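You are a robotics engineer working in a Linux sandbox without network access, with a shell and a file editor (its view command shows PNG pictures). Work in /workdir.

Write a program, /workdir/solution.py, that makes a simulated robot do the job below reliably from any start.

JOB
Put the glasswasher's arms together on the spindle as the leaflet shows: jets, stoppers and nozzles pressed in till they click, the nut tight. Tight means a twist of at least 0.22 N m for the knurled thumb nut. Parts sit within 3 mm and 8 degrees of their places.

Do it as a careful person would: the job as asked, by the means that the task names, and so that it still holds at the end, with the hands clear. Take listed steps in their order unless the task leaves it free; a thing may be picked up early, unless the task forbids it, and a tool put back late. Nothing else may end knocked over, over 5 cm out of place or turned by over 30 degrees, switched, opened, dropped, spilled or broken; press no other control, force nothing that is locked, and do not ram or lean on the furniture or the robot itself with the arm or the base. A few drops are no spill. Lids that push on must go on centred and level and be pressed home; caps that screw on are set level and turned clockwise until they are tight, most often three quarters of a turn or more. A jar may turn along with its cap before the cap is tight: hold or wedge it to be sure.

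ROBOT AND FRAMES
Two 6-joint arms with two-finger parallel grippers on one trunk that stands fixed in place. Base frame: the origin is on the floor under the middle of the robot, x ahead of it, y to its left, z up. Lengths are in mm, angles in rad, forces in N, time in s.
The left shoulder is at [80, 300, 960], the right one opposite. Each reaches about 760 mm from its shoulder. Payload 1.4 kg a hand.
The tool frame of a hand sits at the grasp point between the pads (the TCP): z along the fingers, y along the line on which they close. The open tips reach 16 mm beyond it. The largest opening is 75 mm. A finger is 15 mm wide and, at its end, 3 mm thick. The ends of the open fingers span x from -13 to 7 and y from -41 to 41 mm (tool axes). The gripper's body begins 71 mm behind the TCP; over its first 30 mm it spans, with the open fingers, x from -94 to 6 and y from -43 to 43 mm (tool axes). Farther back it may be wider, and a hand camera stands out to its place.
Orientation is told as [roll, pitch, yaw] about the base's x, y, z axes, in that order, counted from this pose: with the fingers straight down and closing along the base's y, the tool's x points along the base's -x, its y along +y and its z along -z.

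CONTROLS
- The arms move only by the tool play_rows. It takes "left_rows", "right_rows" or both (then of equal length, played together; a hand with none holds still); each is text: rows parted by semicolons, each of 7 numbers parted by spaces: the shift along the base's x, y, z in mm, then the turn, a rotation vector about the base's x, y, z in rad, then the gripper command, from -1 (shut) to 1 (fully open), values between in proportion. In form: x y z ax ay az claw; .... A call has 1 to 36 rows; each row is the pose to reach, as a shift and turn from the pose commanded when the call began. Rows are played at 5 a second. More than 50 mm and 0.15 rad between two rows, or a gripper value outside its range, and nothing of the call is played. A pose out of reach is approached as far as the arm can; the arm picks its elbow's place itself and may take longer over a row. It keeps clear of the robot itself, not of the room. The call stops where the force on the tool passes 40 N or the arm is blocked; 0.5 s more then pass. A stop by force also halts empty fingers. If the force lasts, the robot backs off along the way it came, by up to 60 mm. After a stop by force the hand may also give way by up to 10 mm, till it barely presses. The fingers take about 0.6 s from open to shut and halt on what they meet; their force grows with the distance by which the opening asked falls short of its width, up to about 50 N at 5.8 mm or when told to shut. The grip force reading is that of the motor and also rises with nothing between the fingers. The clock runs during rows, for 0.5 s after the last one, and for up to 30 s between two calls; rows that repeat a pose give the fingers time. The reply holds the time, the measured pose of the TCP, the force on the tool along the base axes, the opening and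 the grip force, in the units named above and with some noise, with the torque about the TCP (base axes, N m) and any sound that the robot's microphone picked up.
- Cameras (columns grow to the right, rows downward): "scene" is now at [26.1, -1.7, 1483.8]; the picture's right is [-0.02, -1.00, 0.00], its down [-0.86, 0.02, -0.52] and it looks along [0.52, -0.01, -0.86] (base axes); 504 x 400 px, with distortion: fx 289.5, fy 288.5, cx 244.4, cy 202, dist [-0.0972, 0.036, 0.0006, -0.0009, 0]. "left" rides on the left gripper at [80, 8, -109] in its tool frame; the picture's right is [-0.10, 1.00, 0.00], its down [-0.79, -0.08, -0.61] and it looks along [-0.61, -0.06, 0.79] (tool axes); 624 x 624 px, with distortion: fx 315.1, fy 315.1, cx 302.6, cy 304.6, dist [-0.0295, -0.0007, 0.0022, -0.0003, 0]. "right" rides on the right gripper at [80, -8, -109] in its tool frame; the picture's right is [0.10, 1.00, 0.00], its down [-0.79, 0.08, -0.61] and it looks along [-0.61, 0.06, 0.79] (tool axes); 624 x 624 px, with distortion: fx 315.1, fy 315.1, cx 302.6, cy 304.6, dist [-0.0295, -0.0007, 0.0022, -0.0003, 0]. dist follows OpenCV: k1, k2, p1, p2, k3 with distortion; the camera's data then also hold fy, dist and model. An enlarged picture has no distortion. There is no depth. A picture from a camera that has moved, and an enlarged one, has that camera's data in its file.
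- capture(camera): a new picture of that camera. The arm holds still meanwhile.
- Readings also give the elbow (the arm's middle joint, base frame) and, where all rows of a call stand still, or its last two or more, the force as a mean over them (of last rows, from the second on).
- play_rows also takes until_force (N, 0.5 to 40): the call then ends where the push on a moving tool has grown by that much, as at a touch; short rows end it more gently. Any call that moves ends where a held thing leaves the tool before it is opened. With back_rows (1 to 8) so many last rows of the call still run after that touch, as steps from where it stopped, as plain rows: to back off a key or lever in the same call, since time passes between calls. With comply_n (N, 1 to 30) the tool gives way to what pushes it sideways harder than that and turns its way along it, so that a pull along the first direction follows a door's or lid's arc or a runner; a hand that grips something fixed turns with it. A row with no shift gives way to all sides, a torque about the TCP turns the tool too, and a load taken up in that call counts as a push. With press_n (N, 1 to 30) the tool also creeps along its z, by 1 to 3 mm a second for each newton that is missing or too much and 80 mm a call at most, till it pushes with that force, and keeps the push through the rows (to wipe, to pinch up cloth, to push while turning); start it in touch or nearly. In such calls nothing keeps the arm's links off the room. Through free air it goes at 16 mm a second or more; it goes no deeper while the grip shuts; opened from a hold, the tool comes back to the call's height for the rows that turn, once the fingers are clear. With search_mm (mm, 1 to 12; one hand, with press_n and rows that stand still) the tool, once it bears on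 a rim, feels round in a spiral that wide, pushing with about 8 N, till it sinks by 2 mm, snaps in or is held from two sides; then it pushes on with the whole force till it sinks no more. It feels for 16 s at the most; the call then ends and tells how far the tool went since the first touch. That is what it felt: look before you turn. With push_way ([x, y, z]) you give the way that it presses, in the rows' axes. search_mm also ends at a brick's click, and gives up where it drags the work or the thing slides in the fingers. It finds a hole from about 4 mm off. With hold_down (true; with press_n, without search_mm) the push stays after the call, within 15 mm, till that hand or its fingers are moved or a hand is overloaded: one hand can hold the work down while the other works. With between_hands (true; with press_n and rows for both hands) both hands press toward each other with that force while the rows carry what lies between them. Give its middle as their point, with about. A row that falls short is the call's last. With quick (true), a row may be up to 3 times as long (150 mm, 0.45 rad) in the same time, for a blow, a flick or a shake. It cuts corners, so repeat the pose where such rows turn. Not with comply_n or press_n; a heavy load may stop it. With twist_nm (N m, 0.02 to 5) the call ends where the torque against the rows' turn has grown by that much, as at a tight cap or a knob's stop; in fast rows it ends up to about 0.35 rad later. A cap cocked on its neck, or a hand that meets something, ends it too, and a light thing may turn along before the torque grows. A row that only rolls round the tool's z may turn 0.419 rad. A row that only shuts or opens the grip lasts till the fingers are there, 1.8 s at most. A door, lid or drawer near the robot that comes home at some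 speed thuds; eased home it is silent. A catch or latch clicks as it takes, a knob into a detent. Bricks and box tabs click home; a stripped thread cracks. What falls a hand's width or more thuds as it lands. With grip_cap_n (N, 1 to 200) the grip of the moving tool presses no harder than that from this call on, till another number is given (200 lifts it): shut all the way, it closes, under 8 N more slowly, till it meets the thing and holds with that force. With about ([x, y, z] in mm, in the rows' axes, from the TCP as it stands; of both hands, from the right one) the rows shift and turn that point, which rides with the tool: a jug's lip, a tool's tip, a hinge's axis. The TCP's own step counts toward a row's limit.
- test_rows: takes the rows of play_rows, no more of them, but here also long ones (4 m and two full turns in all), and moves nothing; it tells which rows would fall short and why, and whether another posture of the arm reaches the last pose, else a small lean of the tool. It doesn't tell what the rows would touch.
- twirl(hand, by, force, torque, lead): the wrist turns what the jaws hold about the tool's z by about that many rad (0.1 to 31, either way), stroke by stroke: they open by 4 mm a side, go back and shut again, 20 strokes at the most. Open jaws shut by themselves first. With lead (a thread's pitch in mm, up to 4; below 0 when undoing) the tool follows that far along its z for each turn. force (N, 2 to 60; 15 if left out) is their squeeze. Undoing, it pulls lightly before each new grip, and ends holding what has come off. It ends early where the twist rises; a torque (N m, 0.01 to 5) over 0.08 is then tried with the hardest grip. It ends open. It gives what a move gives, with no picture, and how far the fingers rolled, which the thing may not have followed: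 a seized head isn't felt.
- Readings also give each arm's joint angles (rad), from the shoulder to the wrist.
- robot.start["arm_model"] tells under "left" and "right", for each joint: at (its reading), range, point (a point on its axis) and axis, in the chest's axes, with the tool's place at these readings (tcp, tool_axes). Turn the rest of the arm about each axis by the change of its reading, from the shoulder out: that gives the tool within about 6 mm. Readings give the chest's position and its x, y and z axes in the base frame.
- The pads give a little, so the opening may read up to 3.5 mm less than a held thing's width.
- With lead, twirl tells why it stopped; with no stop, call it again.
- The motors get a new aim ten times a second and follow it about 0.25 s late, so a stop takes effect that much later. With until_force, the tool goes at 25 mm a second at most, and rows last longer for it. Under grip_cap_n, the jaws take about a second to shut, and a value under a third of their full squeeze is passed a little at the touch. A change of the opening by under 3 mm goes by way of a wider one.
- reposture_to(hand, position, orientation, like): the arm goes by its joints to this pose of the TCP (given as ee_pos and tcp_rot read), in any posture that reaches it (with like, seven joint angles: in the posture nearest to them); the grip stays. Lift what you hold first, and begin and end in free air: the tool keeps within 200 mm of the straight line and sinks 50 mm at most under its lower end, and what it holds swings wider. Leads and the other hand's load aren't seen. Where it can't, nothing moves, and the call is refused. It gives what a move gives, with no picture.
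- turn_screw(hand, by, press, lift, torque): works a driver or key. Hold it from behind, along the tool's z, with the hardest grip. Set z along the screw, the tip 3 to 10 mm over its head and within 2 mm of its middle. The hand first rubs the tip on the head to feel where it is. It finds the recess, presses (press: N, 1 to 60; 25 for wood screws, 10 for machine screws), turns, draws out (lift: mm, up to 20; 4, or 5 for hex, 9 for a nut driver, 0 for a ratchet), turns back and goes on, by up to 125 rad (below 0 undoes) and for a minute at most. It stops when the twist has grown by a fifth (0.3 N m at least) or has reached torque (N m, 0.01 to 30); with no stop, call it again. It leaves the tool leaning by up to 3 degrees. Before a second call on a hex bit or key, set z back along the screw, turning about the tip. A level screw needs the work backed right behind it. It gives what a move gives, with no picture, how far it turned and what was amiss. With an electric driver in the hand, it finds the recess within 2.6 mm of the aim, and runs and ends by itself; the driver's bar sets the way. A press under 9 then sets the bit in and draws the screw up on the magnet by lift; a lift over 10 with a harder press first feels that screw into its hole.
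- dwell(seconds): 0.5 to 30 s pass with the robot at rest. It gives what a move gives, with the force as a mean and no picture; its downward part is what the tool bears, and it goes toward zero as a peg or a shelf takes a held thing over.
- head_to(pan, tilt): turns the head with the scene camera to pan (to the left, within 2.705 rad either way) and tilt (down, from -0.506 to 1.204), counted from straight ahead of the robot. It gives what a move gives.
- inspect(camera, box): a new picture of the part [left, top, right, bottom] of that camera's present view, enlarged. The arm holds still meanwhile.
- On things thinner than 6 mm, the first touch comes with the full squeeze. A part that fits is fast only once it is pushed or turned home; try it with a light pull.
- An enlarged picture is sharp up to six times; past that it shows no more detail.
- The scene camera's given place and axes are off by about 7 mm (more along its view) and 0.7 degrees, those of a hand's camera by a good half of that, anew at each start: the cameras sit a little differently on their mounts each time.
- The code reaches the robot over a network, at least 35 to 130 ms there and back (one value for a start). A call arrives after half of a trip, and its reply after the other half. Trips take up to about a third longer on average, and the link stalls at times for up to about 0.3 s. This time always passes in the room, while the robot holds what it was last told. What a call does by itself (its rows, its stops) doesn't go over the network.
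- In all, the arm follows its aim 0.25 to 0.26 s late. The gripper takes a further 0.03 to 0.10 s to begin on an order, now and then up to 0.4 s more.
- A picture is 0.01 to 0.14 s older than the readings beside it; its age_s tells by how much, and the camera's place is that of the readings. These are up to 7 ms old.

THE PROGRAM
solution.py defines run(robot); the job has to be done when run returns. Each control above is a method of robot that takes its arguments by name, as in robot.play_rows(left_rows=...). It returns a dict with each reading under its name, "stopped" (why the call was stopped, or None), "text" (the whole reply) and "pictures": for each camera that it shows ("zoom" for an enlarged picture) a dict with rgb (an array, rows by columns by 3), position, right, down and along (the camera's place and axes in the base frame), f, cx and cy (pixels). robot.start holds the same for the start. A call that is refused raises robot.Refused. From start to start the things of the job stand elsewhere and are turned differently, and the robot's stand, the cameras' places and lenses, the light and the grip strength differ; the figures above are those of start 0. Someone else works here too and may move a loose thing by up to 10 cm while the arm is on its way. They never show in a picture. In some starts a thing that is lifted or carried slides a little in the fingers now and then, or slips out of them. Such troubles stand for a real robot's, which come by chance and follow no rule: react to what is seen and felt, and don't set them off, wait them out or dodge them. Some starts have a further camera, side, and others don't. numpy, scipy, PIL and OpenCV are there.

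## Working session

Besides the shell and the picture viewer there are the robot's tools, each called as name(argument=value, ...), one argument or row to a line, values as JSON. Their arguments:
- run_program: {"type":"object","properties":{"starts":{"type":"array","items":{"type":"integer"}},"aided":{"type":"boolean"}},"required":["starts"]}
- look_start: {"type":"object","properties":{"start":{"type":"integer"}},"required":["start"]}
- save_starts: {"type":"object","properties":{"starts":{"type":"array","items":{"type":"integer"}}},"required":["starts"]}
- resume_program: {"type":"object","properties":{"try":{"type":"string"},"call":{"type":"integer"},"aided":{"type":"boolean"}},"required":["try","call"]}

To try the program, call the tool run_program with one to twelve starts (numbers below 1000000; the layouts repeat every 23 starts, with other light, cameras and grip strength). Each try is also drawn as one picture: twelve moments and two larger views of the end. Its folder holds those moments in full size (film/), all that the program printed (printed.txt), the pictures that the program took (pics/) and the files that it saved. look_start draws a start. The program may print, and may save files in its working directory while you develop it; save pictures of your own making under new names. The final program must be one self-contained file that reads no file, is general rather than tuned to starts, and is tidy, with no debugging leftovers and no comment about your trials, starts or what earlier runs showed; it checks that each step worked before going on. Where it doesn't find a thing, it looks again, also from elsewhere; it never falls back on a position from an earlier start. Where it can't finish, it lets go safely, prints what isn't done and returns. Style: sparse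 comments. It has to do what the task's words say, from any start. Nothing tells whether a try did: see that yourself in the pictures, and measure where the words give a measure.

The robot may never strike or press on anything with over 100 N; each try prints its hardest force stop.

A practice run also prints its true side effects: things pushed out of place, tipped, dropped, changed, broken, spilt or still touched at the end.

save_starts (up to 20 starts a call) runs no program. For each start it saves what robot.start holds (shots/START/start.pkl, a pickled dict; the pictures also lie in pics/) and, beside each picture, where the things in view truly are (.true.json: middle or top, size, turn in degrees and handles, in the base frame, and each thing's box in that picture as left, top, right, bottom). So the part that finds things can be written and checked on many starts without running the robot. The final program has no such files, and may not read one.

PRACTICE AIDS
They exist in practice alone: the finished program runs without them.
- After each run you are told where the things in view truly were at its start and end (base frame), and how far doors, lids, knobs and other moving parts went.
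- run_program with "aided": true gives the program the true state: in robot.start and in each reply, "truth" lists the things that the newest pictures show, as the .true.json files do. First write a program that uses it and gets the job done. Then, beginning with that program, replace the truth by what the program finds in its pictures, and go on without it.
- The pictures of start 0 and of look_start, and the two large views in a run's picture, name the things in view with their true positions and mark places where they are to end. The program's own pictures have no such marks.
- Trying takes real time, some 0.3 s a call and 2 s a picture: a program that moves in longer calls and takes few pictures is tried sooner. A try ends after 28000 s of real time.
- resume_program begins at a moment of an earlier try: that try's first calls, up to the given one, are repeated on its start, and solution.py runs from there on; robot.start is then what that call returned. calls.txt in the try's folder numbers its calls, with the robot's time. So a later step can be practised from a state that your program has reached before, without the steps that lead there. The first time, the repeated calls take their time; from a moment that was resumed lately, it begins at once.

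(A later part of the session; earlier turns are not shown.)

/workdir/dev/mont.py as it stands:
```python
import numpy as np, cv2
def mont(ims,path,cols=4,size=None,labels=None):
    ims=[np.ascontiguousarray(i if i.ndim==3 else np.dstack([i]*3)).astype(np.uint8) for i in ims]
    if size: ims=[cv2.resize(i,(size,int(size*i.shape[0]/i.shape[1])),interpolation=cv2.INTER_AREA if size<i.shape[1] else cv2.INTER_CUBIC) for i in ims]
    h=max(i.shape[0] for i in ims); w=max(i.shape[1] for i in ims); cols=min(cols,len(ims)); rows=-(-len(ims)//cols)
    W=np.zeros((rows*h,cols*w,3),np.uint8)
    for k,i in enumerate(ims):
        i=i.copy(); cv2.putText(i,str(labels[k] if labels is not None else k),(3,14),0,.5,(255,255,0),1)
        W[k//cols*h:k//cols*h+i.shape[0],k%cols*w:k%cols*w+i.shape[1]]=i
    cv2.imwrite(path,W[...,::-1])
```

```bash
cd /workdir; cat src/k_plans.py
```

```text
PAD = np.array([(6, 16), (-7, 16), (-18, 1), (-28, -10.5), (6, -10.5)])
HEADINGS = np.arange(-180, 180, 15) * DEG


def pad_point(lean, depth):
    """The point of the tool that lies amid the pads, at a depth above their lowest corner."""
    ahead, up = vec(-np.cos(lean), np.sin(lean)), vec(-np.sin(lean), -np.cos(lean))
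    heights = PAD @ up - (PAD @ up).min() - depth
    cuts = [a + (b - a) * p / (p - q)
            for a, b, p, q in zip(PAD, np.roll(PAD, -1, 0), heights, np.roll(heights, -1)) if p * q < 0]
    middle, corner = np.mean(cuts, 0), PAD[heights.argmin()]
    off = (middle - corner) @ ahead
    if abs(lean) > 20 * DEG:
        middle = middle - ahead * (off - np.clip(off, -4, 4))
    return vec(middle[0], 0, middle[1])


def sites(kind, pose):
    """Where a thing can be gripped: point, depth of the fingertips below it, width, headings, cost."""
    low, high = kind.waist
    if not kind.round and not abs(pose[2, 2]) > .7:
        hub = kind.solids[1]
        yield apply(pose, hub.centre) + (hub.high[1] - 9) * UP, 6, hub.high[2], yaw_of(pose) + vec(0, np.pi), 0.
    elif not kind.round:
        along = yaw_of(pose) + vec(0, np.pi)
        width, hub = 2 * kind.solids[0].high[1], kind.solids[1].high[1]
        height, depth = (11, 7.5) if pose[2, 2] > 0 else (kind.solids[0].low[2] + 6.5, 4)
        for x in (hub + 13, 66, 100)[:3 if kind is WASH else 2]:
            for side in (-1, 1):
                yield apply(pose, [side * x, 0, height]), depth, width, along, kind.weight * x / 65
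        for askew in np.unique(np.outer((-1, 1), (0, 7, 12, 17, 24, 33, 42))) * DEG:
            yield apply(pose, [0, 0, height + 1]), depth + 1, 2 * hub, along + askew, .8 + askew ** 2
            if kind is WASH and .2 < abs(askew) < .5 and pose[2, 2] > 0:
                yield apply(pose, [0, 0, 16]), 5.5, 2 * hub, along + askew, 1.2 + askew ** 2
    elif abs(pose[2, 2]) < .7:
        along, depth = np.arctan2(pose[1, 2], pose[0, 2]) + vec(0, np.pi), min(kind.radius - 1.8, 6)
        for shift in (0, 2, 3.5):
            yield apply(pose, [0, 0, (low + high) / 2 + shift]), depth, 2 * kind.radius, along, shift / 5
        yield apply(pose, kind.centre), depth, kind.height, along + np.pi / 2, 1.
    else:
        ends = sorted(apply(pose, [(0, 0, low), (0, 0, high)]), key=lambda point: point[2])
        depth = min(high - low - 5, 8)
        yield ends[1] + (3.3 + (high - low) // 20 * 4) * unit(ends[0] - ends[1]), depth, 2 * kind.radius, HEADINGS, 0.


def towing_sites(kind, pose):
    for ring in kind.solids[2:]:
        yield apply(pose, ring.centre + 1.2 * UP), 2.8, 2 * ring.high[1], HEADINGS, abs(ring.centre[0]) / 100


def squeezed(kind, hold, site):
    """How a thing that lies thus between the pads sits once they have shut on a point of it."""
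    hold = hold.copy()
    point, axis = apply(hold, site), hold[:3, 2]
    hold[:3, :3] = tip_onto(axis, unit(axis * ([0, 1, 0] if abs(axis[1]) > .7 else [1, 0, 1]))) @ hold[:3, :3]
    return moved(hold, point * [1, 0, 1] - apply(hold, site))


class Grasp:
    def __init__(self, hand, thing, pose, tool, pinch, width, cost):
        self.hand, self.thing, self.pose = hand, thing, pose
        self.tool, self.pinch, self.width, self.cost = tool, pinch, width, cost
        self.site = apply(inverse(pose) @ tool, pinch)
        self.hold = squeezed(thing.kind, inverse(tool) @ pose, self.site)
        self.opening = self.lift = None


class Goal:
    """Where a thing is to go. It comes down from rise above there and may be let go up to drop above there."""

    play = 3.5  # how far each finger opens to let go
    retreat = 0.  # how far the fingers then draw back before they rise
    spare = 0.  # how much reach the arm needs beyond it

    def __init__(self, kind, poses, rise=30., drop=0.):
        self.kind, self.poses, self.rise, self.drop = kind, poses, rise, drop

    def tools(self, hold):
        """The tool's poses that would put the held thing there, each with a cost of its own."""
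        tools = [pose @ inverse(hold) for pose in self.poses]
        if self.kind.round:
            centre, tool = self.poses[0][:3, 3], tools[0]
            headings = HEADINGS - np.arctan2(-tool[0, 1], tool[1, 1]) if abs(tool[2, 1]) < .5 else []
            tools = [level(centre, heading) @ level(-centre) @ tool for heading in headings]
        return [(0., tool) for tool in tools]


class Insertion(Goal):
    """A seat, which the fingers must come at fairly steeply."""

    spare = 10.

    def tools(self, hold):
        return [(cost, tool) for cost, tool in super().tools(hold) if -15 * DEG < lean_of(tool) < 56 * DEG]


class Stopover(Goal):
    """A free place on the table. A round part may be set down there a little aslant."""

    play = 7.

    def tools(self, hold):
        if not self.kind.round:
            return super().tools(hold)
        rest, tools = self.poses[0], []
        upright = rest[2, 2] > .7
        for lean in np.arange(-40, 53, 3) * DEG:
            axis = tool_axes(0, lean) @ hold[:3, 2]
            slant = (np.arccos(np.clip(axis[2], -1, 1)) - tilt_of(rest)) / DEG / (8 if upright else 25)
            if abs(slant) < 1:
                for heading in HEADINGS if upright else [np.angle(complex(*rest[:2, 2]) / complex(*axis[:2]))]:
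                    tool = frame(tool_axes(heading, lean))
                    shift = apply(rest, self.kind.centre) - apply(tool @ hold, self.kind.centre)
                    shift[2] = TABLE - (self.kind.skin @ (tool @ hold)[2, :3]).min() - (tool @ hold)[2, 3]
                    tools.append((3 * slant ** 2, moved(tool, shift)))
        return tools


class Rollover(Goal):
    """A free place where an arm is set down on edge, so that it tips on by a quarter turn."""

    play, retreat = 2.5, 30.


def posture_cost(hand, tool):
    """How awkward a pose is for the arm; None if it is plainly out of reach."""
    q = hand.chain.angles(tool)
    if q is None or hand.chain.room(q) < -.15:
        return None
    lean = np.arccos(np.clip(-tool[2, 2], -1, 1))
    return (lean / .6) ** 2 * .5 + 5 * max(lean - .8, 0) + .3 * q[5] ** 2 + 5 * max(.3 - hand.chain.room(q), 0)


def hidden(hand, scene, tool, point):
    """Whether something stands between a hand's camera and a point."""
    eye = hand.camera_at(tool).eye
    return scene.clearance(np.linspace(eye, point + 22 * unit(eye - point), 30), within=5.) < 2


class Planner:
    """Chooses the hand, the grip and the way of putting down. A bold one also tries crooked grips in tight spots."""

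    LEANS = vec(0, 12, 22, 30, 38, 45, 49, 52, -12, -22) * DEG
    BACKWARD = vec(-33, -28) * DEG

    def __init__(self, hands, scene, shunned=(), bold=False):
        self.hands, self.scene, self.shunned, self.bold = hands, scene, shunned, bold
        self.known_grasps, self.known_costs, self.known_puts = {}, {}, {}

    def grasps(self, thing, where=sites):
        """The grasps of a thing that seem within reach, the easiest first."""
        if (thing, where) not in self.known_grasps:
            self.known_grasps[thing, where] = sorted(self.all_grasps(thing, where), key=lambda grasp: grasp.cost)
        return self.known_grasps[thing, where]

    def all_grasps(self, thing, where):
        kind = thing.kind
        leans = self.LEANS if thing.upright else np.r_[self.LEANS, self.BACKWARD]
        rolls, offsets, swivels = [0], [0], [0]
        if self.bold and kind.round and abs(thing.pose[2, 2]) > .7:
            rolls, offsets = (-24, -12, 0, 12, 24), (-3, 0, 3)
        elif self.bold and kind.round:
            rolls, swivels = (-16, 0, 16), (-28, -14, 0, 14, 28)
        for pose in [thing.pose] + [flipped(kind, thing.pose)] * (kind is SLEEVE and not thing.upright):
            for (point, depth, width, headings, cost), lean, offset in product(where(kind, pose), leans, offsets):
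                pinch = pad_point(lean, depth) + offset * vec(-np.cos(lean), 0, np.sin(lean))
                for hand, heading, swivel, roll in product(self.hands, headings, swivels, rolls):
                    axes = tool_axes(heading + swivel * DEG, lean, roll * DEG)
                    tool = frame(axes, point - axes @ pinch)
                    if (awkward := posture_cost(hand, tool)) is not None:
                        failed = sum(norm(off[:3]) < 12 and norm(off[3:]) < .4
                                     for off in (gap(tool, other) for other in self.shunned))
                        extra = awkward + 2 * failed + (abs(roll) + abs(swivel)) / 40 + abs(offset) / 6
                        yield Grasp(hand, thing, pose, tool, pinch, width, cost + extra)

    def tightness(self, grasp):
        """The cost of a grasp's tight spots, or None if it cannot be had."""
        if grasp not in self.known_costs:
            self.known_costs[grasp] = self.check_grasp(grasp)
        return self.known_costs[grasp]

    def check_grasp(self, grasp):
        """Also fills in how far the fingers open and from where they come."""
        hand, tool, kind = grasp.hand, grasp.tool, grasp.thing.kind
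        others = self.scene.without(grasp.thing)
        least = -.7 if self.bold else .7
        if hand.clearance(others, tool, grasp.width + 6) < least or (q := hand.chain.reach(tool)) is None:
            return None
        for play in (7, 4.5, 3):
            grasp.opening = grasp.width + 2 * play
            room = hand.clearance(others, tool, grasp.opening, q)
            if room > (1.4 if play > 3 else least):
                break
        else:
            return None
        if hand.clearance(Scene([grasp.thing]), tool, grasp.opening, table=False) < .3:
            return None
        if not kind.round:
            points, ways, _ = gripper_skin()
            shut = apply(inverse(grasp.hold), points + grasp.width * ways)
            beside = [solid for solid in kind.solids[:2] if 2 * solid.high[1] != grasp.width]
            if any(solid.distance(shut).min() < 1.5 for solid in beside):
                return None
        for way in (UP, unit(UP - tool[:3, 2]), -tool[:3, 2], unit(UP * .3 - tool[:3, 2] * [1, 1, 0])):
            grasp.lift = 4 * UP + 36 * way
            poses = [moved(tool, grasp.lift * share) for share in (1, .3, .6)]
            if hand.chain.reach(poses[0]) is None:
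                continue
            rooms = [hand.clearance(others, pose, grasp.opening) for pose in poses]
            dragged = min(others.clearance(apply(pose @ grasp.hold, kind.skin)) for pose in poses)
            if min(rooms) > min(room, 2) - .3 and dragged > -1:
                blind = hidden(hand, others, poses[0], apply(tool, [0, 0, 10]))
                cramped = max(1.8 - room, 0) * (1 + 2 * self.bold) + max(8 - rooms[0], 0) / 4
                return (7 - play) / 4 + cramped + 1.5 * blind + .3 * (way is not UP)
        return None

    def check_put(self, hand, thing, hold, width, tool, goal):
        """The cost of putting down with this pose of the tool, and the height of letting go; or None."""
        key = (hand.side, goal, *(tool[:3] * [50, 50, 50, 2]).round().ravel())
        if key not in self.known_puts:
            self.known_puts[key] = None
            others = self.scene.without(thing)
            lowest, tightest = None, 15.
            for height in np.linspace(goal.rise, 0, int(goal.rise / 9) + 1):
                pose = moved(tool, height * UP)
                q = hand.chain.reach(pose)
                room = -1 if q is None else hand.clearance(others, pose, width + 2 * goal.play, q)
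                if room < (.4 if height == 0 else 1.5):
                    break
                lowest, tightest = height, min(tightest, room + 5 * (height == 0))
            if lowest is not None and lowest <= goal.drop and hand.has_spare(tool, goal.spare):
                above = moved(tool, max(goal.rise - 15, 0) * UP)
                blind = hidden(hand, others, above, (above @ hold)[:3, 3])
                falling = lowest / 25 + 2 * (lowest > 0 and not thing.kind.round)
                self.known_puts[key] = falling + max(6 - tightest, 0) / 3 + 2 * blind, lowest
        return self.known_puts[key]

    def put(self, hand, thing, hold, width, goal, bound=np.inf):
        """The best (cost, pose of the tool at the goal, height of letting go), or None."""
        options = [(cost + awkward, tool) for cost, tool in goal.tools(hold)
                   if (awkward := posture_cost(hand, tool)) is not None]
        best = None
        for cost, tool in sorted(options, key=lambda option: option[0]):
            if cost >= bound:
                break
            checked = self.check_put(hand, thing, hold, width, tool, goal)
            if checked and cost + checked[0] < bound:
                bound = cost + checked[0]
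                best = bound, tool, checked[1]
        return best

    def move(self, things, goal, bound=np.inf):
        """The best (cost, grasp) that takes one of the things to the goal, or anywhere if there is none; or None."""
        best, puts = None, {}
        for grasp in sorted((grasp for thing in things for grasp in self.grasps(thing)), key=lambda grasp: grasp.cost):
            if grasp.cost >= bound:
                break
            if self.known_costs.get(grasp, 0) is None:
                continue
            shape = grasp.hold[:3] * [50, 50, 50, 2]
            key = (grasp.hand.side, *shape[:, 2 * grasp.thing.kind.round:].round().ravel())
            if key not in puts:
                puts[key] = self.put(grasp.hand, grasp.thing, grasp.hold, grasp.width, goal, bound - grasp.cost) if goal else [0.]
            if puts[key] is None or grasp.cost + puts[key][0] >= bound or self.tightness(grasp) is None:
                continue
            if (cost := grasp.cost + self.tightness(grasp) + puts[key][0]) < bound:
                bound, best = cost, (cost, grasp)
        return best

    def onward(self, thing, pose, goal):
        """What move would tell if the thing lay at another pose."""
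        there = Thing(thing.kind, pose)
        return Planner(self.hands, self.scene.without(thing).plus(there)).move([there], goal)

    def stopovers(self, thing, spots, way="upright"):
        """Places to set a thing down, spread over the roomiest of these spots."""
        kind, others = thing.kind, self.scene.without(thing)
        rooms = np.min([other.distance(spots + height * UP, 110.) for other in others.things for height in (6, 45)], 0)
        radial = np.min([norm((spots - hand.chain.shoulder)[:, :2]) for hand in self.hands], 0)
        merits = rooms - np.maximum(radial - 400, 0) / 4 - np.abs(spots[:, 1]) / 12
        merits[(rooms < min(kind.radius + 18, 40)) | (spots[:, 0] < (0 if kind.round else 350))] = -np.inf
        while merits.max() > -np.inf:
            spot = spots[merits.argmax()]
            merits[norm(spots - spot) < 55] = -np.inf
            if not kind.round:
                rolls = {"upright": [0], "lying": [110, -110] if thing.pose[2, 2] < -.7 else [28, -28]}[way]
                for yaw in vec(0, 25, -25, 50, -50, 75, -75, 90) * DEG:
                    if others.clearance(apply(level(spot, yaw), kind.skin), table=False) > 10:
                        poses = [resting(kind, spot, yaw + end, roll=roll * DEG) for end in (0, np.pi) for roll in rolls]
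                        yield (Stopover if way == "upright" else Rollover)(kind, poses)
            elif way == "upright":
                yield Stopover(kind, [level(spot)])
            else:
                for yaw in vec(0, 180, 40, -40, 140, -140, 90, -90) * DEG:
                    yield Stopover(kind, [resting(kind, spot, yaw, np.pi / 2)])

    def relay(self, thing, goal, spots, future):
        """The best (cost, grasp, stopover) that brings a thing nearer to its goal; or None.

        The stopover stays clear of what the future scene holds. A part may be laid down there for the sake
        of a steeper grasp, or so that it can be stood up next time. An overturned arm is rolled on.
        """
        if self.move([thing], None) is None:
            return None
        kind, later = thing.kind, Planner(self.hands, future)
        if kind.round:
            ways = [("upright", True, 14), ("lying", True, 32)] + [("lying", False, 32)] * (not thing.upright)
        else:
            ways = [("upright", True, 40)] if thing.pose[2, 2] > .7 else [("lying", False, 60)]
        for way, direct, count in ways:
            found = []
            for stopover in islice((later if kind.round else self).stopovers(thing, spots, way), count):
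                if first := self.move([thing], stopover):
                    rest = stopover.poses[0]
                    spot = np.r_[apply(rest, kind.centre)[:2], TABLE]
                    if direct:
                        second = (self if goal else later).onward(thing, rest, goal)
                    else:
                        second = self.onward(thing, rest, Stopover(kind, [level(spot)])) if kind.round else [0.]
                    if second:
                        found.append((first[0] + second[0], first[1], stopover))
                if len(found) == 4:
                    break
            if found:
                return min(found, key=lambda option: option[0])
        return None

    def tow(self, thing, goal):
        """A grasp on a socket, and the change of place that draws a far arm to where it can be lifted; or None."""
        others = self.scene.without(thing)
        grasps = (grasp for grasp in self.grasps(thing, towing_sites) if self.tightness(grasp) is not None)
        for grasp in islice(grasps, 6):
            site = apply(grasp.tool, grasp.pinch)
            ways = sorted(product((40, 70, 110), (0, .7, -.7), (0, .3, -.3, .6, -.6)), key=lambda w: w[0] + 150 * abs(w[2]))
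            for length, aside, yaw in ways:
                shift = length * turn(aside * UP) @ grasp.hand.inward(site)
                changes = [level(site + share * shift, share * yaw) @ level(-site) for share in np.linspace(1, .1, 10)]
                if all(grasp.hand.chain.reach(change @ grasp.tool) is not None
                       and others.clearance(apply(change @ thing.pose, thing.kind.skin), table=False) > 8
                       and grasp.hand.clearance(others, change @ grasp.tool, grasp.opening) > 4 for change in changes):
                    if self.onward(thing, changes[0] @ thing.pose, goal):
                        return grasp, changes[::-1]
        return None

    def touches(self, place, depth):
        """Each hand, pose and fingertip point with which the shut fingers seem to reach a place, the easiest first."""
        options = []
        for hand, heading, lean in product(self.hands, HEADINGS, self.LEANS):
            axes, tip = tool_axes(heading, lean), pad_point(lean, depth)
            tool = frame(axes, place - axes @ tip)
            if (awkward := posture_cost(hand, tool)) is not None:
                change = gap(tool, hand.pose)
                options.append((awkward + (norm(change[:3]) > 100) + norm(change[3:]) / 2, hand, tool, tip))
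        return [option[1:] for option in sorted(options, key=lambda option: option[0])]

    def press(self, thing):
        """The hand, pose and fingertip point with which to press on a thing's top."""
        others = self.scene.without(thing)
        for hand, tool, tip in self.touches(apply(thing.pose, thing.kind.height * UP), .3):
            if (hand.has_spare(tool, Insertion.spare) and hand.fits(others, [tool, moved(tool, 20 * UP)], 0, 2)
                    and not hidden(hand, others, tool, thing.middle)):
                return hand, tool, tip
        raise Trouble("no room to press on it")

    def shove(self, thing):
        """A hand, and the first and last pose of its shut fingers that push a part out of a nook; or None."""
        others, skin = self.scene.without(thing), apply(thing.pose, thing.kind.skin)

        @lru_cache(None)
        def frees(*shift):
            passes = all(others.clearance(skin + share * vec(*shift) + UP) > -1 for share in (1, .66, .33))
            return passes and self.onward(thing, moved(thing.pose, shift), None)

        best = -.5, None
        for (hand, tool, _), quarter in product(self.touches(np.r_[thing.middle[:2], skin[:, 2].min() + 6], 3), range(4)):
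            way = turn(quarter * np.pi / 2 * UP) @ tool[:3, 1]
            backs = (moved(tool, -back * way) for back in range(14, 50, 3))
            if hand.clearance(others, tool, 0) < best[0]:
                continue
            first = next((back for back in backs if hand.clearance(Scene([thing]), back, 0, table=False) > 2), tool)
            for length in (18, 35):
                last = moved(first, (length + 4) * way)
                tools = [first, last, (first + last) / 2, *(moved(end, up * UP) for end in (first, last) for up in (15, 30))]
                if hand.fits(others, tools, 0, best[0] + .3) and frees(*(length * way).round(1)):
                    best = min(hand.clearance(others, pose, 0) for pose in tools), (hand, first, last)
            if best[0] > 2.5:
                break
        return best[1]

    def blockers(self, things, goal):
        """Loose parts that stand in the way of moving one of the things, the nearest first."""
        loose = [other for other in self.scene.loose() if other not in things]
        bare = Planner(self.hands, self.scene.without(*loose))
        plan = bare.move(things, goal) or bare.move(things, None)
        if plan is None:
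            return []
        grasp = plan[1]
        tools = [grasp.tool, moved(grasp.tool, grasp.lift / 2)]
        if goal and (put := bare.put(grasp.hand, grasp.thing, grasp.hold, grasp.width, goal)):
            tools.append(moved(put[1], put[2] * UP))
        rooms = [min(grasp.hand.clearance(Scene([other]), tool, grasp.opening, table=False) for tool in tools)
                 for other in loose]
        return [loose[k] for k in np.argsort(rooms) if rooms[k] < 3]
```

```bash
cd /workdir; cat src/b_kinematics.py src/e_edges.py; cat dev/harness.py
```

```text
class Chain:
    """An arm's kinematics as the motors tell it, and a fitted model of the true arm."""

    HOME = vec(0, 0, np.pi / 2, np.pi / 2, np.pi / 2, 0)
    # Errors: a shift and turn before each joint, the camera's mount, sag, and each joint's play.
    MEAN = np.r_[0, 0, 0, 0, -.85 * DEG, 0, 0, 0, 0, 0, .3 * DEG, 0, np.zeros(30),
                 vec(.03, .01, .48, .9) * DEG, vec(-.17, -.05, -.01, -.05, -.09, -.08) * DEG]
    SPREAD = np.r_[(np.array([[10, 5, 3, .15, .45, .35], [.4, .3, .5, .1, .45, .1], [.4, .3, .5, .1, .4, .1],
                              [.6, .3, .4, .1, 2.6, .1], [.3, .3, .4, 1.5, .1, .1], [.3, .3, .5, .5, .1, 2.9],
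                              [2.8, 2.8, 2.6, .3, .3, .3]]) * [1, 1, 1, DEG, DEG, DEG]).ravel(),
                   vec(.02, .02, .15, .25) * DEG, np.full(6, .03 * DEG)]

    def __init__(self, model, chest):
        self.at = np.array(model["at"])[JOINTS]
        self.limits = np.array(model["range"])[JOINTS]
        self.points = np.array(model["point"])[JOINTS] + chest
        self.axes = unit(np.array(model["axis"])[JOINTS])
        self.tool = frame(nearest_rotation(np.array(model["tool_axes"]).T), np.array(model["tcp"]) + chest)
        self.tool, self.axes, self.points = self.walk(self.HOME)[:3]
        self.at = self.HOME
        self.shoulder = self.points[0]
        self.errors = self.MEAN.copy()
        self.grip = np.eye(4)  # the fingers' true frame within the flange's tool frame

    def walk(self, q, links=None):
        rotation, shift = np.eye(3), np.zeros(3)
        axes, points, frames = [], [], []
        for j in range(6):
            p = self.points[j]
            frames.append(rotation)
            if links is not None:
                step = turn(links[j, 3:])
                shift = shift + rotation @ (links[j, :3] + p - step @ p)
                rotation = rotation @ step
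            axes.append(rotation @ self.axes[j])
            points.append(rotation @ p + shift)
            step = turn(self.axes[j] * (q[j] - self.at[j]))
            shift = shift + rotation @ (p - step @ p)
            rotation = rotation @ step
        return frame(rotation, shift) @ self.tool, np.array(axes), np.array(points), frames

    def forward(self, q):
        return self.walk(q)[0]

    def weight_moments(self, q):
        tool, axes, p, _ = self.walk(q)
        masses = [(1, 1.4, (p[1] + p[2]) / 2), (2, 1.1, (p[2] + p[3]) / 2), (4, .8, (p[3] + p[5]) / 2),
                  (5, .9, apply(tool, [-44, 0, -110]))]
        moments = np.zeros(6)
        for last, mass, centre in masses:
            lever = centre - p[:last + 1]
            moments[:last + 1] += mass * 9.81e-3 * (axes[:last + 1, 1] * lever[:, 0] - axes[:last + 1, 0] * lever[:, 1])
        return moments[1:5]

    def true_walk(self, q, play):
        bent = q + self.errors[46:] * play
        bent[1:5] += self.errors[42:46] * self.weight_moments(q)
        return self.walk(bent, self.errors[:36].reshape(6, 6))

    def true_tool(self, q, play=0.):
        return self.true_walk(q, play)[0] @ self.grip

    def true_camera(self, picture):
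        """The camera's true pose and its derivatives by the errors."""
        q = picture.joints
        tool, axes, points, frames = self.true_walk(q, picture.play)
        mount = inverse(self.forward(q)) @ picture.read
        pose = tool @ moved(mount, self.errors[36:39], self.errors[39:42])
        blocks = []
        for axes_j, origin in zip(frames + [tool[:3, :3]], [*points, pose[:3, 3]]):
            blocks.append(np.block([[axes_j, skew(origin - pose[:3, 3]) @ axes_j], [np.zeros((3, 3)), axes_j]]))
        by_joint = np.c_[np.cross(axes, pose[:3, 3] - points), axes].T
        blocks += [by_joint[:, 1:5] * self.weight_moments(q), by_joint * picture.play]
        return pose, np.hstack(blocks)

    def place(self, picture):
        picture.pose = self.true_camera(picture)[0]
        picture.tool = self.true_tool(picture.joints, picture.play)

    def rebase(self, change):
        """Carries the whole true arm along with a change of the world's frame."""
        pivot = self.points[0]
        self.errors[:3] = apply(change, pivot + self.errors[:3]) - pivot
        self.errors[3:6] = turn_of(change[:3, :3] @ turn(self.errors[3:6]))

    def angles(self, pose):
        """Closed-form angles of the elbow-up posture for an ideal arm, or None."""
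        p = self.points
        offset = apply(inverse(self.tool), [p[5, 0], p[5, 1], p[4, 2]])
        wrist = apply(pose, offset) - self.shoulder
        bearing = np.arctan2(wrist[1], wrist[0])
        axes = turn(-bearing * UP) @ pose[:3, :3]
        pitch = np.arctan2(axes[0, 2], -axes[2, 2])
        drop = p[3, 2] - p[4, 2]
        u = norm(wrist[:2]) - drop * np.sin(pitch) - (p[1, 0] - p[0, 0])
        v = wrist[2] + drop * np.cos(pitch) - (p[1, 2] - p[0, 2])
        upper, fore = norm(p[2] - p[1]), norm(p[3] - p[2])
        bend = (u * u + v * v - upper ** 2 - fore ** 2) / (2 * upper * fore)
        if abs(bend) > 1.06:
            return None
        bend = np.arccos(np.clip(bend, -1, 1))
        shoulder = np.arctan2(u, v) - np.arctan2(fore * np.sin(bend), upper + fore * np.cos(bend))
        elbow = bend + np.arcsin((p[3, 2] - p[2, 2]) / fore)
        across = np.arcsin(np.clip(axes[1, 2], -1, 1))
        rest = turn([-across, 0, 0]) @ turn([0, pitch, 0]) @ axes
        signs = np.sign(self.axes.sum(1))
        return vec(bearing * signs[0], shoulder, elbow, np.pi - pitch - shoulder - elbow,
                   np.pi / 2 + across * signs[4], np.arctan2(-rest[0, 1], rest[1, 1]) * signs[5])

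    def solve(self, pose, forward=None):
        """Angles at which the given forward map, by default the motors' own, yields the pose."""
        forward = forward or self.forward
        aim = pose
        for _ in range(8):
            q = self.angles(aim)
            if q is None:
                return None
            miss = inverse(forward(q)) @ pose
            if norm(miss[:3, 3]) < .03 and np.trace(miss) > 4 - 1e-7:
                return q
            aim = aim @ miss
        return q if norm(miss[:3, 3]) < .5 else None

    def room(self, q):
        """Least distance of any joint from its end or from the stretched elbow."""
        return min((q - self.limits[:, 0]).min(), (self.limits[:, 1] - q).min(), q[2] - .45)

    def reach(self, pose, margin=.04):
        """Motor angles that bring the true tool to the pose, or None."""
        q = self.angles(pose)
        if q is None or self.room(q) < -.3:
            return None
        q = self.solve(pose, self.true_tool)
        return q if q is not None and self.room(q) >= margin else None


def smooth_step(values, low, high):
    return np.clip((values - low) / (high - low), 0, 1)


def likeness(rgb, colour, white):
    """How much each pixel looks like the named colour, from 0 to 1."""
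    r, g, b = np.moveaxis((rgb + np.float32(6)) / white, -1, 0)
    top, low = np.maximum(np.maximum(r, g), b), np.minimum(np.minimum(r, g), b)
    if colour == "blue":
        return smooth_step(b / r, 1.25, 1.7)
    if colour == "red":
        return smooth_step(r / np.maximum(g, b), 1.75, 2.3) * smooth_step(g / b, 1.7, 1.35)
    if colour == "yellow":
        return smooth_step(g / b, 1.45, 1.95) * smooth_step(r / g, 1.95, 1.6)
    if colour == "green":
        return smooth_step(g / np.maximum(r, b), 1.08, 1.3)
    if colour == "black":
        return smooth_step(r / b, 1.26, 1.1) * smooth_step(top / low, 1.5, 1.3) * smooth_step(top, 1.75, 1.3)
    if colour == "white":
        return smooth_step(top / low, 1.3, 1.15) * smooth_step(low, 1.5, 2.1)
    return smooth_step(r / g, 1.19, 1.1) * smooth_step(top / low, 1.55, 1.35) * smooth_step(low, .8, 1.15)


def resample(picture, corners, spacing):
    """Samples along a closed polygon, evenly spaced in the picture: points in space and their directions.

    The corners are given in the camera's axes, and so are the results.
    """
    pixels = corners[:, :2] / corners[:, 2:] * picture.f
    lengths = norm(np.roll(pixels, -1, 0) - pixels) + 1e-6
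    ends = np.cumsum(lengths)
    count = int(np.clip(ends[-1] / spacing, 12, 1500))
    along = (np.arange(count) + .5) * ends[-1] / count
    index = np.searchsorted(ends, along)
    first, last = corners[index], np.roll(corners, -1, 0)[index]
    left = (ends[index] - along) / lengths[index]
    share = (1 - left) * first[:, 2] / ((1 - left) * first[:, 2] + left * last[:, 2])
    return first + (last - first) * share[:, None], unit(last - first)


def in_front(points, depth=25.):
    """Corners of the part of a convex solid that lies beyond a depth."""
    ahead, behind = points[points[:, 2] >= depth], points[points[:, 2] < depth, None]
    cuts = behind + (ahead - behind) * (depth - behind[..., 2:]) / (ahead[:, 2:] - behind[..., 2:])
    return np.vstack([ahead, cuts.reshape(-1, 3)])


def outline(picture, solids, pose, hidden_by=(), spacing=5.):
    """The edges that a thing shows: points and directions in its own frame, and their colours."""
    camera = inverse(pose) @ picture.pose
    eye, back, found = camera[:3, 3], inverse(camera), []
    for solid in solids:
        local = in_front(apply(back, solid.points))
        if len(local) < 4 or solid.colour is None:
            continue
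        hull = cv2.convexHull((local[:, :2] / local[:, 2:] * picture.f).astype(np.float32), returnPoints=False).ravel()
        curves = [(local[hull], solid.colour)]
        for r, z, x, y in solid.rims + solid.fine_rims * (picture.f > 600):
            ring = apply(back, circle(r, z, x, y))
            if eye[2] - z > max(5, .08 * norm(ring[0])) and ring[:, 2].min() > 25:
                curves.append((ring, ""))
        for number, (corners, colour) in enumerate(curves):
            points, ways = resample(picture, corners, spacing)
            points, ways = apply(camera, points), ways @ camera[:3, :3].T
            pixels = picture.project(apply(pose, points))
            keep = picture.shows(pixels, 6)
            if picture.blocked is not None:
                keep &= sample(picture.blocked, pixels[None])[0] == 0
            if number == 1 and picture.f > 600:  # the near side of a bore lies behind its lip
                rays = unit(eye - points)
                keep &= (rays * unit((points - solid.centre) * [1, 1, 0])).sum(1) < rays[:, 2]
            found.append((points[keep], ways[keep], np.full(keep.sum(), colour, object), np.full(keep.sum(), solid)))
    if not found:
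        return np.zeros((0, 3)), np.zeros((0, 3)), np.zeros(0, object)
    points, ways, colours, owners = map(np.concatenate, zip(*found))
    keep = in_sight(picture, apply(pose, points), hidden_by)
    for solid in solids:
        keep &= (owners == solid) | (solid.crossing(eye, points) > np.where(colours == solid.colour, 1e9, 1.002))
    return points[keep], ways[keep], colours[keep]


def in_sight(picture, points, hidden_by):
    keep = np.ones(len(points), bool)
    for solids, pose in hidden_by:
        back = inverse(pose)
        eye, local = apply(back, picture.eye), apply(back, points)
        for solid in solids:
            keep &= solid.crossing(eye, local) > 1
    return keep


def find_edges(picture, points, ways, colours, reach):
    """Looks across each edge for the likeliest step: its pixel, the normal and its strength."""
    pixels = picture.project(points)
    along = unit(picture.project(points + .2 * ways) - pixels)
    normals = np.c_[along[:, 1], -along[:, 0]]
    step = max(.5, reach / 20)
    sheen = int(.7 * picture.f / picture.local(points)[:, 2].mean() / step)  # a glossy thing pales toward its outline
    offsets = np.arange(-reach - (8 + sheen) * step, reach + 8.1 * step, step)
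    lines = pixels[:, None] + offsets[:, None] * normals[:, None]
    profile = np.mean([sample(picture.rgb, lines + k * along[:, None]) for k in (-1.5, 0, 1.5)], 0, np.float32)
    slope = ndimage.gaussian_filter1d(profile, max(.8 / step, 1.), axis=1, order=1)
    strength = norm(slope) / step
    weight = np.sqrt(strength / (profile.mean(-1) + 30))
    for colour in set(colours) - {""}:
        rows = colours == colour
        inside = ndimage.uniform_filter1d(likeness(profile[rows], colour, picture.white), 3, axis=1)
        contrast = [np.roll(inside, within, 1) - np.roll(inside, -4, 1) for within in (4, 4 + sheen)]
        weight[rows] *= .15 + np.maximum(np.maximum(contrast[0], .8 * contrast[1]), 0)
    if picture.blocked is not None:
        weight *= sample(picture.blocked, lines) == 0
    peak = (strength >= np.roll(strength, 1, 1)) & (strength > np.roll(strength, -1, 1)) & (np.abs(offsets) <= reach)
    score = weight * peak * np.exp(-.5 * (offsets / reach) ** 2)
    best = np.clip(score.argmax(1), 1, len(offsets) - 2)
    rows = np.arange(len(best))
    a, b, c = (strength[rows, best + k] for k in (-1, 0, 1))
    shift = offsets[best] + step * np.clip(.5 * (a - c) / np.minimum(a - 2 * b + c, -1e-6), -.5, .5)
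    return pixels + shift[:, None] * normals, normals, smooth_step(score[rows, best], .03, .16)


def fit_pose(views, solids, pose, spread, reaches, pivot=(0, 0, 0), prior=None):
    """Fits a thing's pose to its edges in several pictures.

    views holds (picture, what hides it) pairs, spread the prior's deviations (shift of the pivot, then
    turn), and reaches the search widths in mm. Returns the pose, the share of its edges that are seen
    where they belong, and the covariance.
    """
    prior = pose if prior is None else prior
    spread = np.asarray(spread, float)
    stiffness = np.linalg.inv(spread) if spread.ndim == 2 else np.diag(spread ** -2.)
    hinge = frame(position=pivot)
    share, hessian = 0., stiffness
    for reach in reaches:
        edges = []
        for picture, hidden_by in views:
            scale = picture.f / max(picture.local(apply(pose, pivot))[2], 60)
            points, ways, colours = outline(picture, solids, pose, hidden_by)
            if len(points) > 5:
                width = max(reach * scale, 2.)
                found = find_edges(picture, apply(pose, points), ways @ pose[:3, :3].T, colours, width)
                edges.append((picture, points, width, max(1., .3 * scale), *found))
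        if not edges:
            return pose, 0., np.linalg.inv(stiffness)
        for softness in (.6, .35, .25, .2):
            centre = apply(pose, pivot)
            hessian, gradient = stiffness.copy(), stiffness @ gap(pose @ hinge, prior @ hinge)
            good = total = 0
            for picture, points, width, near, pixels, normals, strength in edges:
                world = apply(pose, points)
                local = picture.local(world)
                miss = ((picture.project(world) - pixels) * normals).sum(1)
                slope = np.c_[normals, -(normals * local[:, :2]).sum(1) / local[:, 2]] * (picture.f / local[:, 2:])
                slope = slope @ picture.pose[:3, :3].T
                jacobian = np.c_[slope, np.cross(world - centre, slope)]
                weight = strength / (1 + (miss / max(softness * width, .6 * near)) ** 2) ** 2
                weight /= (.5 * near) ** 2 * (4 + len(points) / 25)
                hessian += jacobian.T * weight @ jacobian
                gradient += jacobian.T @ (weight * miss)
                good, total = good + strength @ np.exp(-.8 * (miss / near) ** 2), total + len(points)
            step = -np.linalg.solve(hessian, gradient)
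            pose = moved(pose @ hinge, step[:3], step[3:]) @ inverse(hinge)
            share = good / total
    return pose, share, np.linalg.inv(hessian)


def likely_poses(view, solids, pose, spread, pivot, count=4):
    """The distinct few poses round this one whose edges best meet the picture's, sought from coarse to fine."""
    picture, centre, hinge = view[0], apply(pose, pivot), frame(position=pivot)
    points, ways, _ = outline(picture, solids, pose, view[1], 11.)
    if len(points) < 10:
        return []
    points, scale = apply(pose, points), picture.f / picture.local(centre)[2]
    x, y = unit(picture.project(points + .2 * ways @ pose[:3, :3].T) - picture.project(points)).T[..., None]
    image, random, seeds = np.log(picture.rgb + np.float32(30)), np.random.default_rng(0), np.zeros((1, 6))
    for blur, scatter, kept in ((1.2, 1., 16), (.7, .25, 12), (.4, .1, count)):
        blur = max(blur * scale, 2)
        slopes = [cv2.Sobel(cv2.GaussianBlur(image, (0, 0), blur), -1, *order, scale=blur / 4) for order in ((1, 0), (0, 1))]
        sizes = np.resize(seeds, (1200, 6)) + scatter * random.normal(size=(1200, 6))
        offsets = sizes @ spread.T
        turns = Rotation.from_rotvec(offsets[:, 3:]).as_matrix()
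        pixels = picture.project((points - centre) @ turns.swapaxes(1, 2) + centre + offsets[:, None, :3])
        right, down = (sample(slope, pixels) for slope in slopes)
        steps = np.maximum(norm(right * y - down * x) - 2 * norm(right * x + down * y), 0) * picture.shows(pixels)
        scores = (steps / (steps + .1)).mean(1) * (1 - .01 * (sizes ** 2).sum(1))
        seeds = np.zeros((kept, 6))
        for seed in seeds:
            seed[:] = sizes[scores.argmax()]
            scores[norm(pixels - pixels[scores.argmax()]).mean(1) < max(2 * blur, 1.5 * scale)] = -1
    return [moved(pose @ hinge, *np.split(spread @ seed, 2)) @ inverse(hinge) for seed in seeds]


def close_fit(view, solids, pose, spread, pivot, depth=1.5):
    """Fits a pose in a close-up: from the expected one and, unless that fits well, from others round it.

    The apparent size tells the distance only to within depth, so the expected pose has its say in that.
    """
    spread = np.diag(spread) if np.ndim(spread) == 1 else spread
    ray, covariance = unit(apply(pose, pivot) - view[0].eye), spread @ spread.T
    weights = np.linalg.solve(covariance[:3, :3], ray)
    covariance[:3, :3] += 2 * depth ** 2 * np.outer(ray, ray)
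    best, share, _ = fit_pose([view], solids, pose, covariance, (1.2, .8, .6), pivot)
    for start in likely_poses(view, solids, pose, 1.3 * spread, pivot) if share < .82 else ():
        found = fit_pose([view], solids, start, covariance, (2.2, 1.3, .8, .6), pivot, pose)
        if found[1] > share + .03:
            best, share, _ = found
        if share > .7:
            break
    shift = apply(best, pivot) - apply(pose, pivot)
    return moved(best, -ray * (shift @ weights) / (ray @ weights + depth ** -2)), share
# dev harness: logging, call counting, checkpoints
import hashlib,io,traceback
class Abort(BaseException): pass
LIMIT=[1e18]; TROUBLES=[99]
LAGS=[]; LOG=[None]; SPY=[None]; COUNT=[0]
def fmt(x):
    if isinstance(x,Thing): return f"{x.kind.name}@{x.pose[:3,3].round(1)} yaw{yaw_of(x.pose)/DEG:.1f} tilt{tilt_of(x.pose)/DEG:.1f}"
    if isinstance(x,np.ndarray) and x.shape==(4,4):
        return f"T{x[:3,3].round(1)} h{np.arctan2(-x[0,1],x[1,1])/DEG:.0f} l{np.arctan2(-x[2,0],-x[2,2])/DEG:.0f}"
    if isinstance(x,(float,np.floating)): return f"{x:.2f}"
    return str(x)
def note(*a):
    line=f"[{SPY[0].n if SPY[0] else 0} t{getattr(SPY[0],'t',0):.0f} c{time.process_time():.0f}] "+" ".join(map(fmt,a))
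    if LOG[0]: print(line,file=LOG[0],flush=True)
    else: print(line)
    if a and isinstance(a[0],str) and a[0]=='!! trouble':
        TROUBLES[0]-=1
        if TROUBLES[0]==-1: raise Abort('troubles')
class Spy:
    def __init__(s,robot,n=0): s.t=0; s.r=robot; s.n=n; s.start=robot.start; s.Refused=robot.Refused; s.last=None
    def __getattr__(s,name):
        f=getattr(s.r,name)
        def g(**k):
            try: out=f(**k)
            except s.Refused as e:
                note('REFUSED',name,e); raise
            s.n+=1
            s.t=out.get('t',getattr(s,'t',0))
            if time.time()>LIMIT[0]: LIMIT[0]=1e18; raise Abort('wall time')
            if 'truth' in out: s.truth=out['truth']
            if name not in('capture','inspect'):
                odd={k:v for k,v in out.items() if not k.startswith(('left_','right_','chest','head')) and k not in('t','text','pictures','truth') and v and 'joints allow' not in k and k!='stops so far'}
                if odd: note('  reply',name,odd)
                s.last=out
            return out
        return g
def _names(): return {id(v):k for k,v in globals().items() if isinstance(v,(type,Kind)) and (isinstance(v,Kind) or v.__module__ in('builtins',globals().get('__name__')) and k[0].isupper())}
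class _P(pickle.Pickler):
    def persistent_id(s,o):
        if isinstance(o,Spy): return ('robot',)
        if id(o) in s.names: return ('name',s.names[id(o)])
        if isinstance(o,np.ndarray) and o.dtype==np.uint8 and o.size>1e5:
            f=os.path.abspath('arr/'+hashlib.md5(o.tobytes()).hexdigest()+'.png'); os.makedirs('arr',exist_ok=True)
            if not os.path.exists(f): cv2.imwrite(f,o,[cv2.IMWRITE_PNG_COMPRESSION,1])
            return ('arr',f)
class _U(pickle.Unpickler):
    def persistent_load(s,p):
        return SPY[0] if p[0]=='robot' else globals()[p[1]] if p[0]=='name' else cv2.imread(p[1])
def keep(tag,obj):
    if not LOG[0]: return
    os.makedirs('keep',exist_ok=True); p=_P(open(f'keep/{SPY[0].n:04d}_{tag}.pkl','wb')); p.names=_names(); p.dump(obj)
def fetch(path): return _U(open(sorted(glob.glob(path))[-1],'rb')).load()
def show(tag,picture,*things,text=''):
    if not LOG[0]: return
    im=gam(picture.rgb,.7).copy(); os.makedirs('dbg',exist_ok=True)
    with open('dbg/meta.pkl','ab') as f: pickle.dump((SPY[0].n,tag,{k:v for k,v in picture.__dict__.items() if k not in('rgb','blocked')},[(next((k.name for k in FIXTURES+PARTS if k.solids is s),None),p) for s,p in things]),f)
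    for k,(solids,pose) in enumerate(things): draw(im,picture,solids,pose,[(gripper(picture.opening)[:-2],picture.tool)],[(0,255,0),(255,0,255),(0,255,255)][k%3],spacing=7)
    im=flip(im); cv2.putText(im,f'{SPY[0].n} {tag} {text}',(4,18),0,.6,(255,255,0),2)
    os.makedirs('dbg',exist_ok=True); COUNT[0]+=1; cv2.imwrite(f'dbg/{SPY[0].n:04d}_{COUNT[0]%100:02d}_{tag}.jpg',im[...,::-1])
def begin(robot,checkpoint=None):
    LOG[0]=open('log.txt','w'); n=int(os.path.basename(sorted(glob.glob(checkpoint))[-1])[:4]) if checkpoint else 0
    SPY[0]=Spy(robot,n)
    return fetch(checkpoint) if checkpoint else SPY[0]
NAMES={'blue jet':'blue wash jet','yellow jet':'yellow wash jet','nozzle':'red rinse nozzle','stopper':'end stopper','bush':'bearing bush','sleeve':'spacer sleeve','nut':'knurled thumb nut','wash arm':'plastic wash arm','rinse arm':'steel rinse arm'}
def truth(job,hand,seat,shift=None):
    T=[t for t in getattr(SPY[0],'truth',None) or [] if t['name']==NAMES[seat.kind.name]]
    if not T: return
    mine=apply(hand.pose@hand.hold,seat.kind.centre) if hand.held else apply(seat.pose,seat.kind.centre)
    t=min(T,key=lambda t:norm(mine-t['centre'])); st=[t['centre'] for t in SPY[0].truth if 'stand' in t['name'] or 'spindle' in t['name']]
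    note('  truth',seat.kind.name,hand.side,t['centre'],t['tilt'],t['yaw'],'believed',None if shift is None else mine-apply(seat.pose,seat.kind.centre)-shift,'seat',seat.pose[:3,3],'tool',hand.pose,'stand',st[:1])
def upgrade(w):
    for h in w.hands:
        d=h.__dict__
        if 'q' in d: d['motors']=d.pop('q'); d['play']=d.pop('way'); d['heard']=''
        d.setdefault('bend',0.); d.setdefault('weight',0.); d.setdefault('spot',np.zeros(3))
    return w

def dev_run(robot,checkpoint=None,minutes=60,troubles=8,before=None):
    LIMIT[0]=time.time()+60*minutes; TROUBLES[0]=troubles; t0=time.time()
    job=begin(robot,checkpoint)
    if not checkpoint: job=Job(job)
    try:
        if before: job=before(job)
        try: job.assemble()
        except (Hopeless,Trouble) as e: note('STOP',repr(e))
        keep('end',job); job.stand_back()
    except Abort as e: note('STOP abort',e)
    except Exception: note('STOP crash',traceback.format_exc())
    import resource
    pickle.dump(LAGS,open('lags.pkl','wb'))
    left=[seat.kind.name for step in job.steps for seat in step if not seat.done] if isinstance(job,Job) else '?'
    note('END left',len(left),left[:1],'wall',(time.time()-t0)/60,'MB',resource.getrusage(0).ru_maxrss//1024)
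```

```bash
cd /workdir; W=170 dev/seg.sh 036_start15 120 175; cat dev/seg.sh
```

```text
[121] review yellow jet@[619. -139.4 748.1] yaw5.3 tilt90.1 0.75 lacking []
[121] relay nut@[669.9 -36.1 740.6] yaw0.0 tilt0.0 T[375. 180. 740.] h-0 l-180 2.24
[121] grip right nut@[669.9 -36.1 740.6] yaw0.0 tilt0.0 T[663.8 -39.7 762.9] h30 l45 open 49.60 lift [-11.93 -6.89 37.26]
[127] measure nut@[669.9 -36.1 740.6] yaw0.0 tilt0.0 0.85 [1.7 1.19 1.41] [0.27 -0.31 -0.] True
[128] stage 0.55 [-2.2 -1.45 3.63]
[129] stage 0.20 [3.95 1.01 7.47]
[130] stage 0 [-0.52 -1.2 5.61]
[135] at grasp [0.45 0.66 1.51] [0.18 0.05 0.33]
[136] other 0.54 0.75
[136] measure nut@[671.6 -34.9 742.] yaw-0.0 tilt0.4 0.75 [12.52 5.44 -0.17] [-0.3 0.55 -0.] True
[137] closed 0.00 37.80 width 35.60
[137] !! trouble Missing(<<run_path>.Thing object at 0x7f88428eb4d0>) 
[137] !! recover Missing nut@[684.1 -29.5 741.8] yaw-0.0 tilt0.2
[158] review nut@[680.4 -27.9 740.7] yaw-0.0 tilt0.0 0.75 lacking []
[158] relay nut@[680.4 -27.9 740.7] yaw-0.0 tilt0.0 T[435. 195. 740.] h-0 l-180 3.33
[158] grip right nut@[680.4 -27.9 740.7] yaw-0.0 tilt0.0 T[675.4 -32.9 762.] h45 l52 open 49.60 lift [0. 0. 40.]
[163] {'stopped': 'stopped in row 25 (right hand): the arm was blocked; the commanded pose is now the measured one', 'stopped in row 25 (right hand)': 'the arm was blocke
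[163] !! trouble Trouble('stopped on the way') 
[163] !! recover Trouble stopped on the way
[167] relay nut@[680.4 -27.9 740.7] yaw-0.0 tilt0.0 T[435. 195. 740.] h-0 l-180 3.33
[167] grip right nut@[680.4 -27.9 740.7] yaw-0.0 tilt0.0 T[675.4 -32.9 762.] h45 l52 open 49.60 lift [0. 0. 40.]
[170] other 0.36 0.84
[170] measure nut@[680.4 -27.9 740.7] yaw-0.0 tilt0.0 0.84 [12.28 5.12 1.11] [0.48 -0.37 -0.] True
[170] !! trouble Trouble('it lies otherwise') 
[170] !! recover Trouble it lies otherwise
[172] relay nut@[692.7 -22.7 741.8] yaw-0.0 tilt0.6 None None
[172] relay nut@[692.7 -22.7 741.8] yaw-0.0 tilt0.6 T[435. 195. 740.] h-0 l-180 3.71
[172] grip right nut@[692.7 -22.7 741.8] yaw-0.0 tilt0.6 T[685.5 -24.4 762.9] h-0 l52 open 49.60 lift [0. 0. 40.]
[175] measure nut@[692.7 -22.7 741.8] yaw-0.0 tilt0.6 0.86 [-1.52 1.12 -0.6] [-0.12 -0.52 -0.] True
#!/bin/bash
# seg.sh RUN_START lo hi [egrep pattern]
awk -F'[][ ]' -v a=$2 -v b=$3 '$2>=a && $2<=b' /workdir/runs/$1/log.txt | sed -E "s/ t[0-9]* c[0-9]*\]/]/; s/reply (play_rows|reposture_to|dwell) //; s/ +/ /g; s/\[ /[/g; s/ \]/]/g; s/~+\^+//" | grep -aE "${4:-.}" | cut -c1-${W:-130}
```

```bash
cd /workdir; ls runs/036_start15/ ; sed -n '122,137p;159,171p' runs/036_start15/calls.txt | cut -c1-420; grep -a '^\[163' runs/036_start15/log.txt | cut -c1-900
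```

```text
arr
calls.txt
dbg
film
film.png
keep
lags.pkl
log.txt
pics
printed.txt
solution.py
122 335.3 s play_rows
123 336.5 s play_rows
124 337.3 s reposture_to
125 338.4 s dwell
126 344.0 s play_rows
127 344.1 s inspect
128 347.4 s play_rows
129 349.6 s play_rows
130 351.8 s play_rows
131 354.0 s play_rows
132 356.0 s play_rows
133 358.0 s play_rows
134 360.2 s play_rows
135 362.2 s play_rows
136 362.3 s inspect
137 366.0 s play_rows
159 431.3 s play_rows
160 432.5 s play_rows
161 433.3 s reposture_to
162 434.3 s dwell
163 440.7 s play_rows
164 441.5 s reposture_to
165 442.6 s dwell
166 444.2 s play_rows
167 446.6 s play_rows
168 453.6 s play_rows
169 455.4 s play_rows
170 455.4 s inspect
171 459.6 s play_rows
[163 t441 c205]   reply play_rows {'stopped': 'stopped in row 25 (right hand): the arm was blocked; the commanded pose is now the measured one', 'stopped in row 25 (right hand)': 'the arm was blocked; the commanded pose is now the measured one'}
[163 t441 c205] !! trouble Trouble('stopped on the way') ~~~~~~~~~~~^^^^^^^^^^^^^^^^^^^^^^^^^^^^^^^^^^^^^^^^^^^
[163 t441 c205] !! recover Trouble stopped on the way
```

```bash
cd /workdir; python3 dev/multi.py 036 400 15:127 15:136 15:170 15:175 15:328 15:365; cat dev/multi.py; cat dev/t_lags.py
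```

```text
# multi.py RUN size start:call[:tag] ...
import glob,cv2,sys
sys.path.insert(0,'/workdir/dev')
from mont import mont
run=sys.argv[1]; size=int(sys.argv[2]); fs=[]; labels=[]
for w in sys.argv[3:]:
    s,n,*tag=w.split(':'); g=sorted(glob.glob(f'/workdir/runs/{run}_start{s}/dbg/{int(n):04d}*{tag[0] if tag else ""}*'))
    if g: fs.append(g[-1]); labels.append('')
    else: print('none',w)
mont([cv2.imread(f)[...,::-1] for f in fs],'/tmp/m.png',cols=1600//size,size=size,labels=labels)
exec(open('/workdir/dev/lib.py').read())
np.set_printoptions(precision=0,suppress=True,linewidth=200)
for f in sorted(glob.glob(f'runs/{sys.argv[1]}/keep/*step.pkl'))[::int(sys.argv[2])]:
    j=fetch(f); print(f[-13:-9],*[f"{h.side[0]} +{h.ahead*1e3} -{-h.behind*1e3}" for h in j.hands])
```

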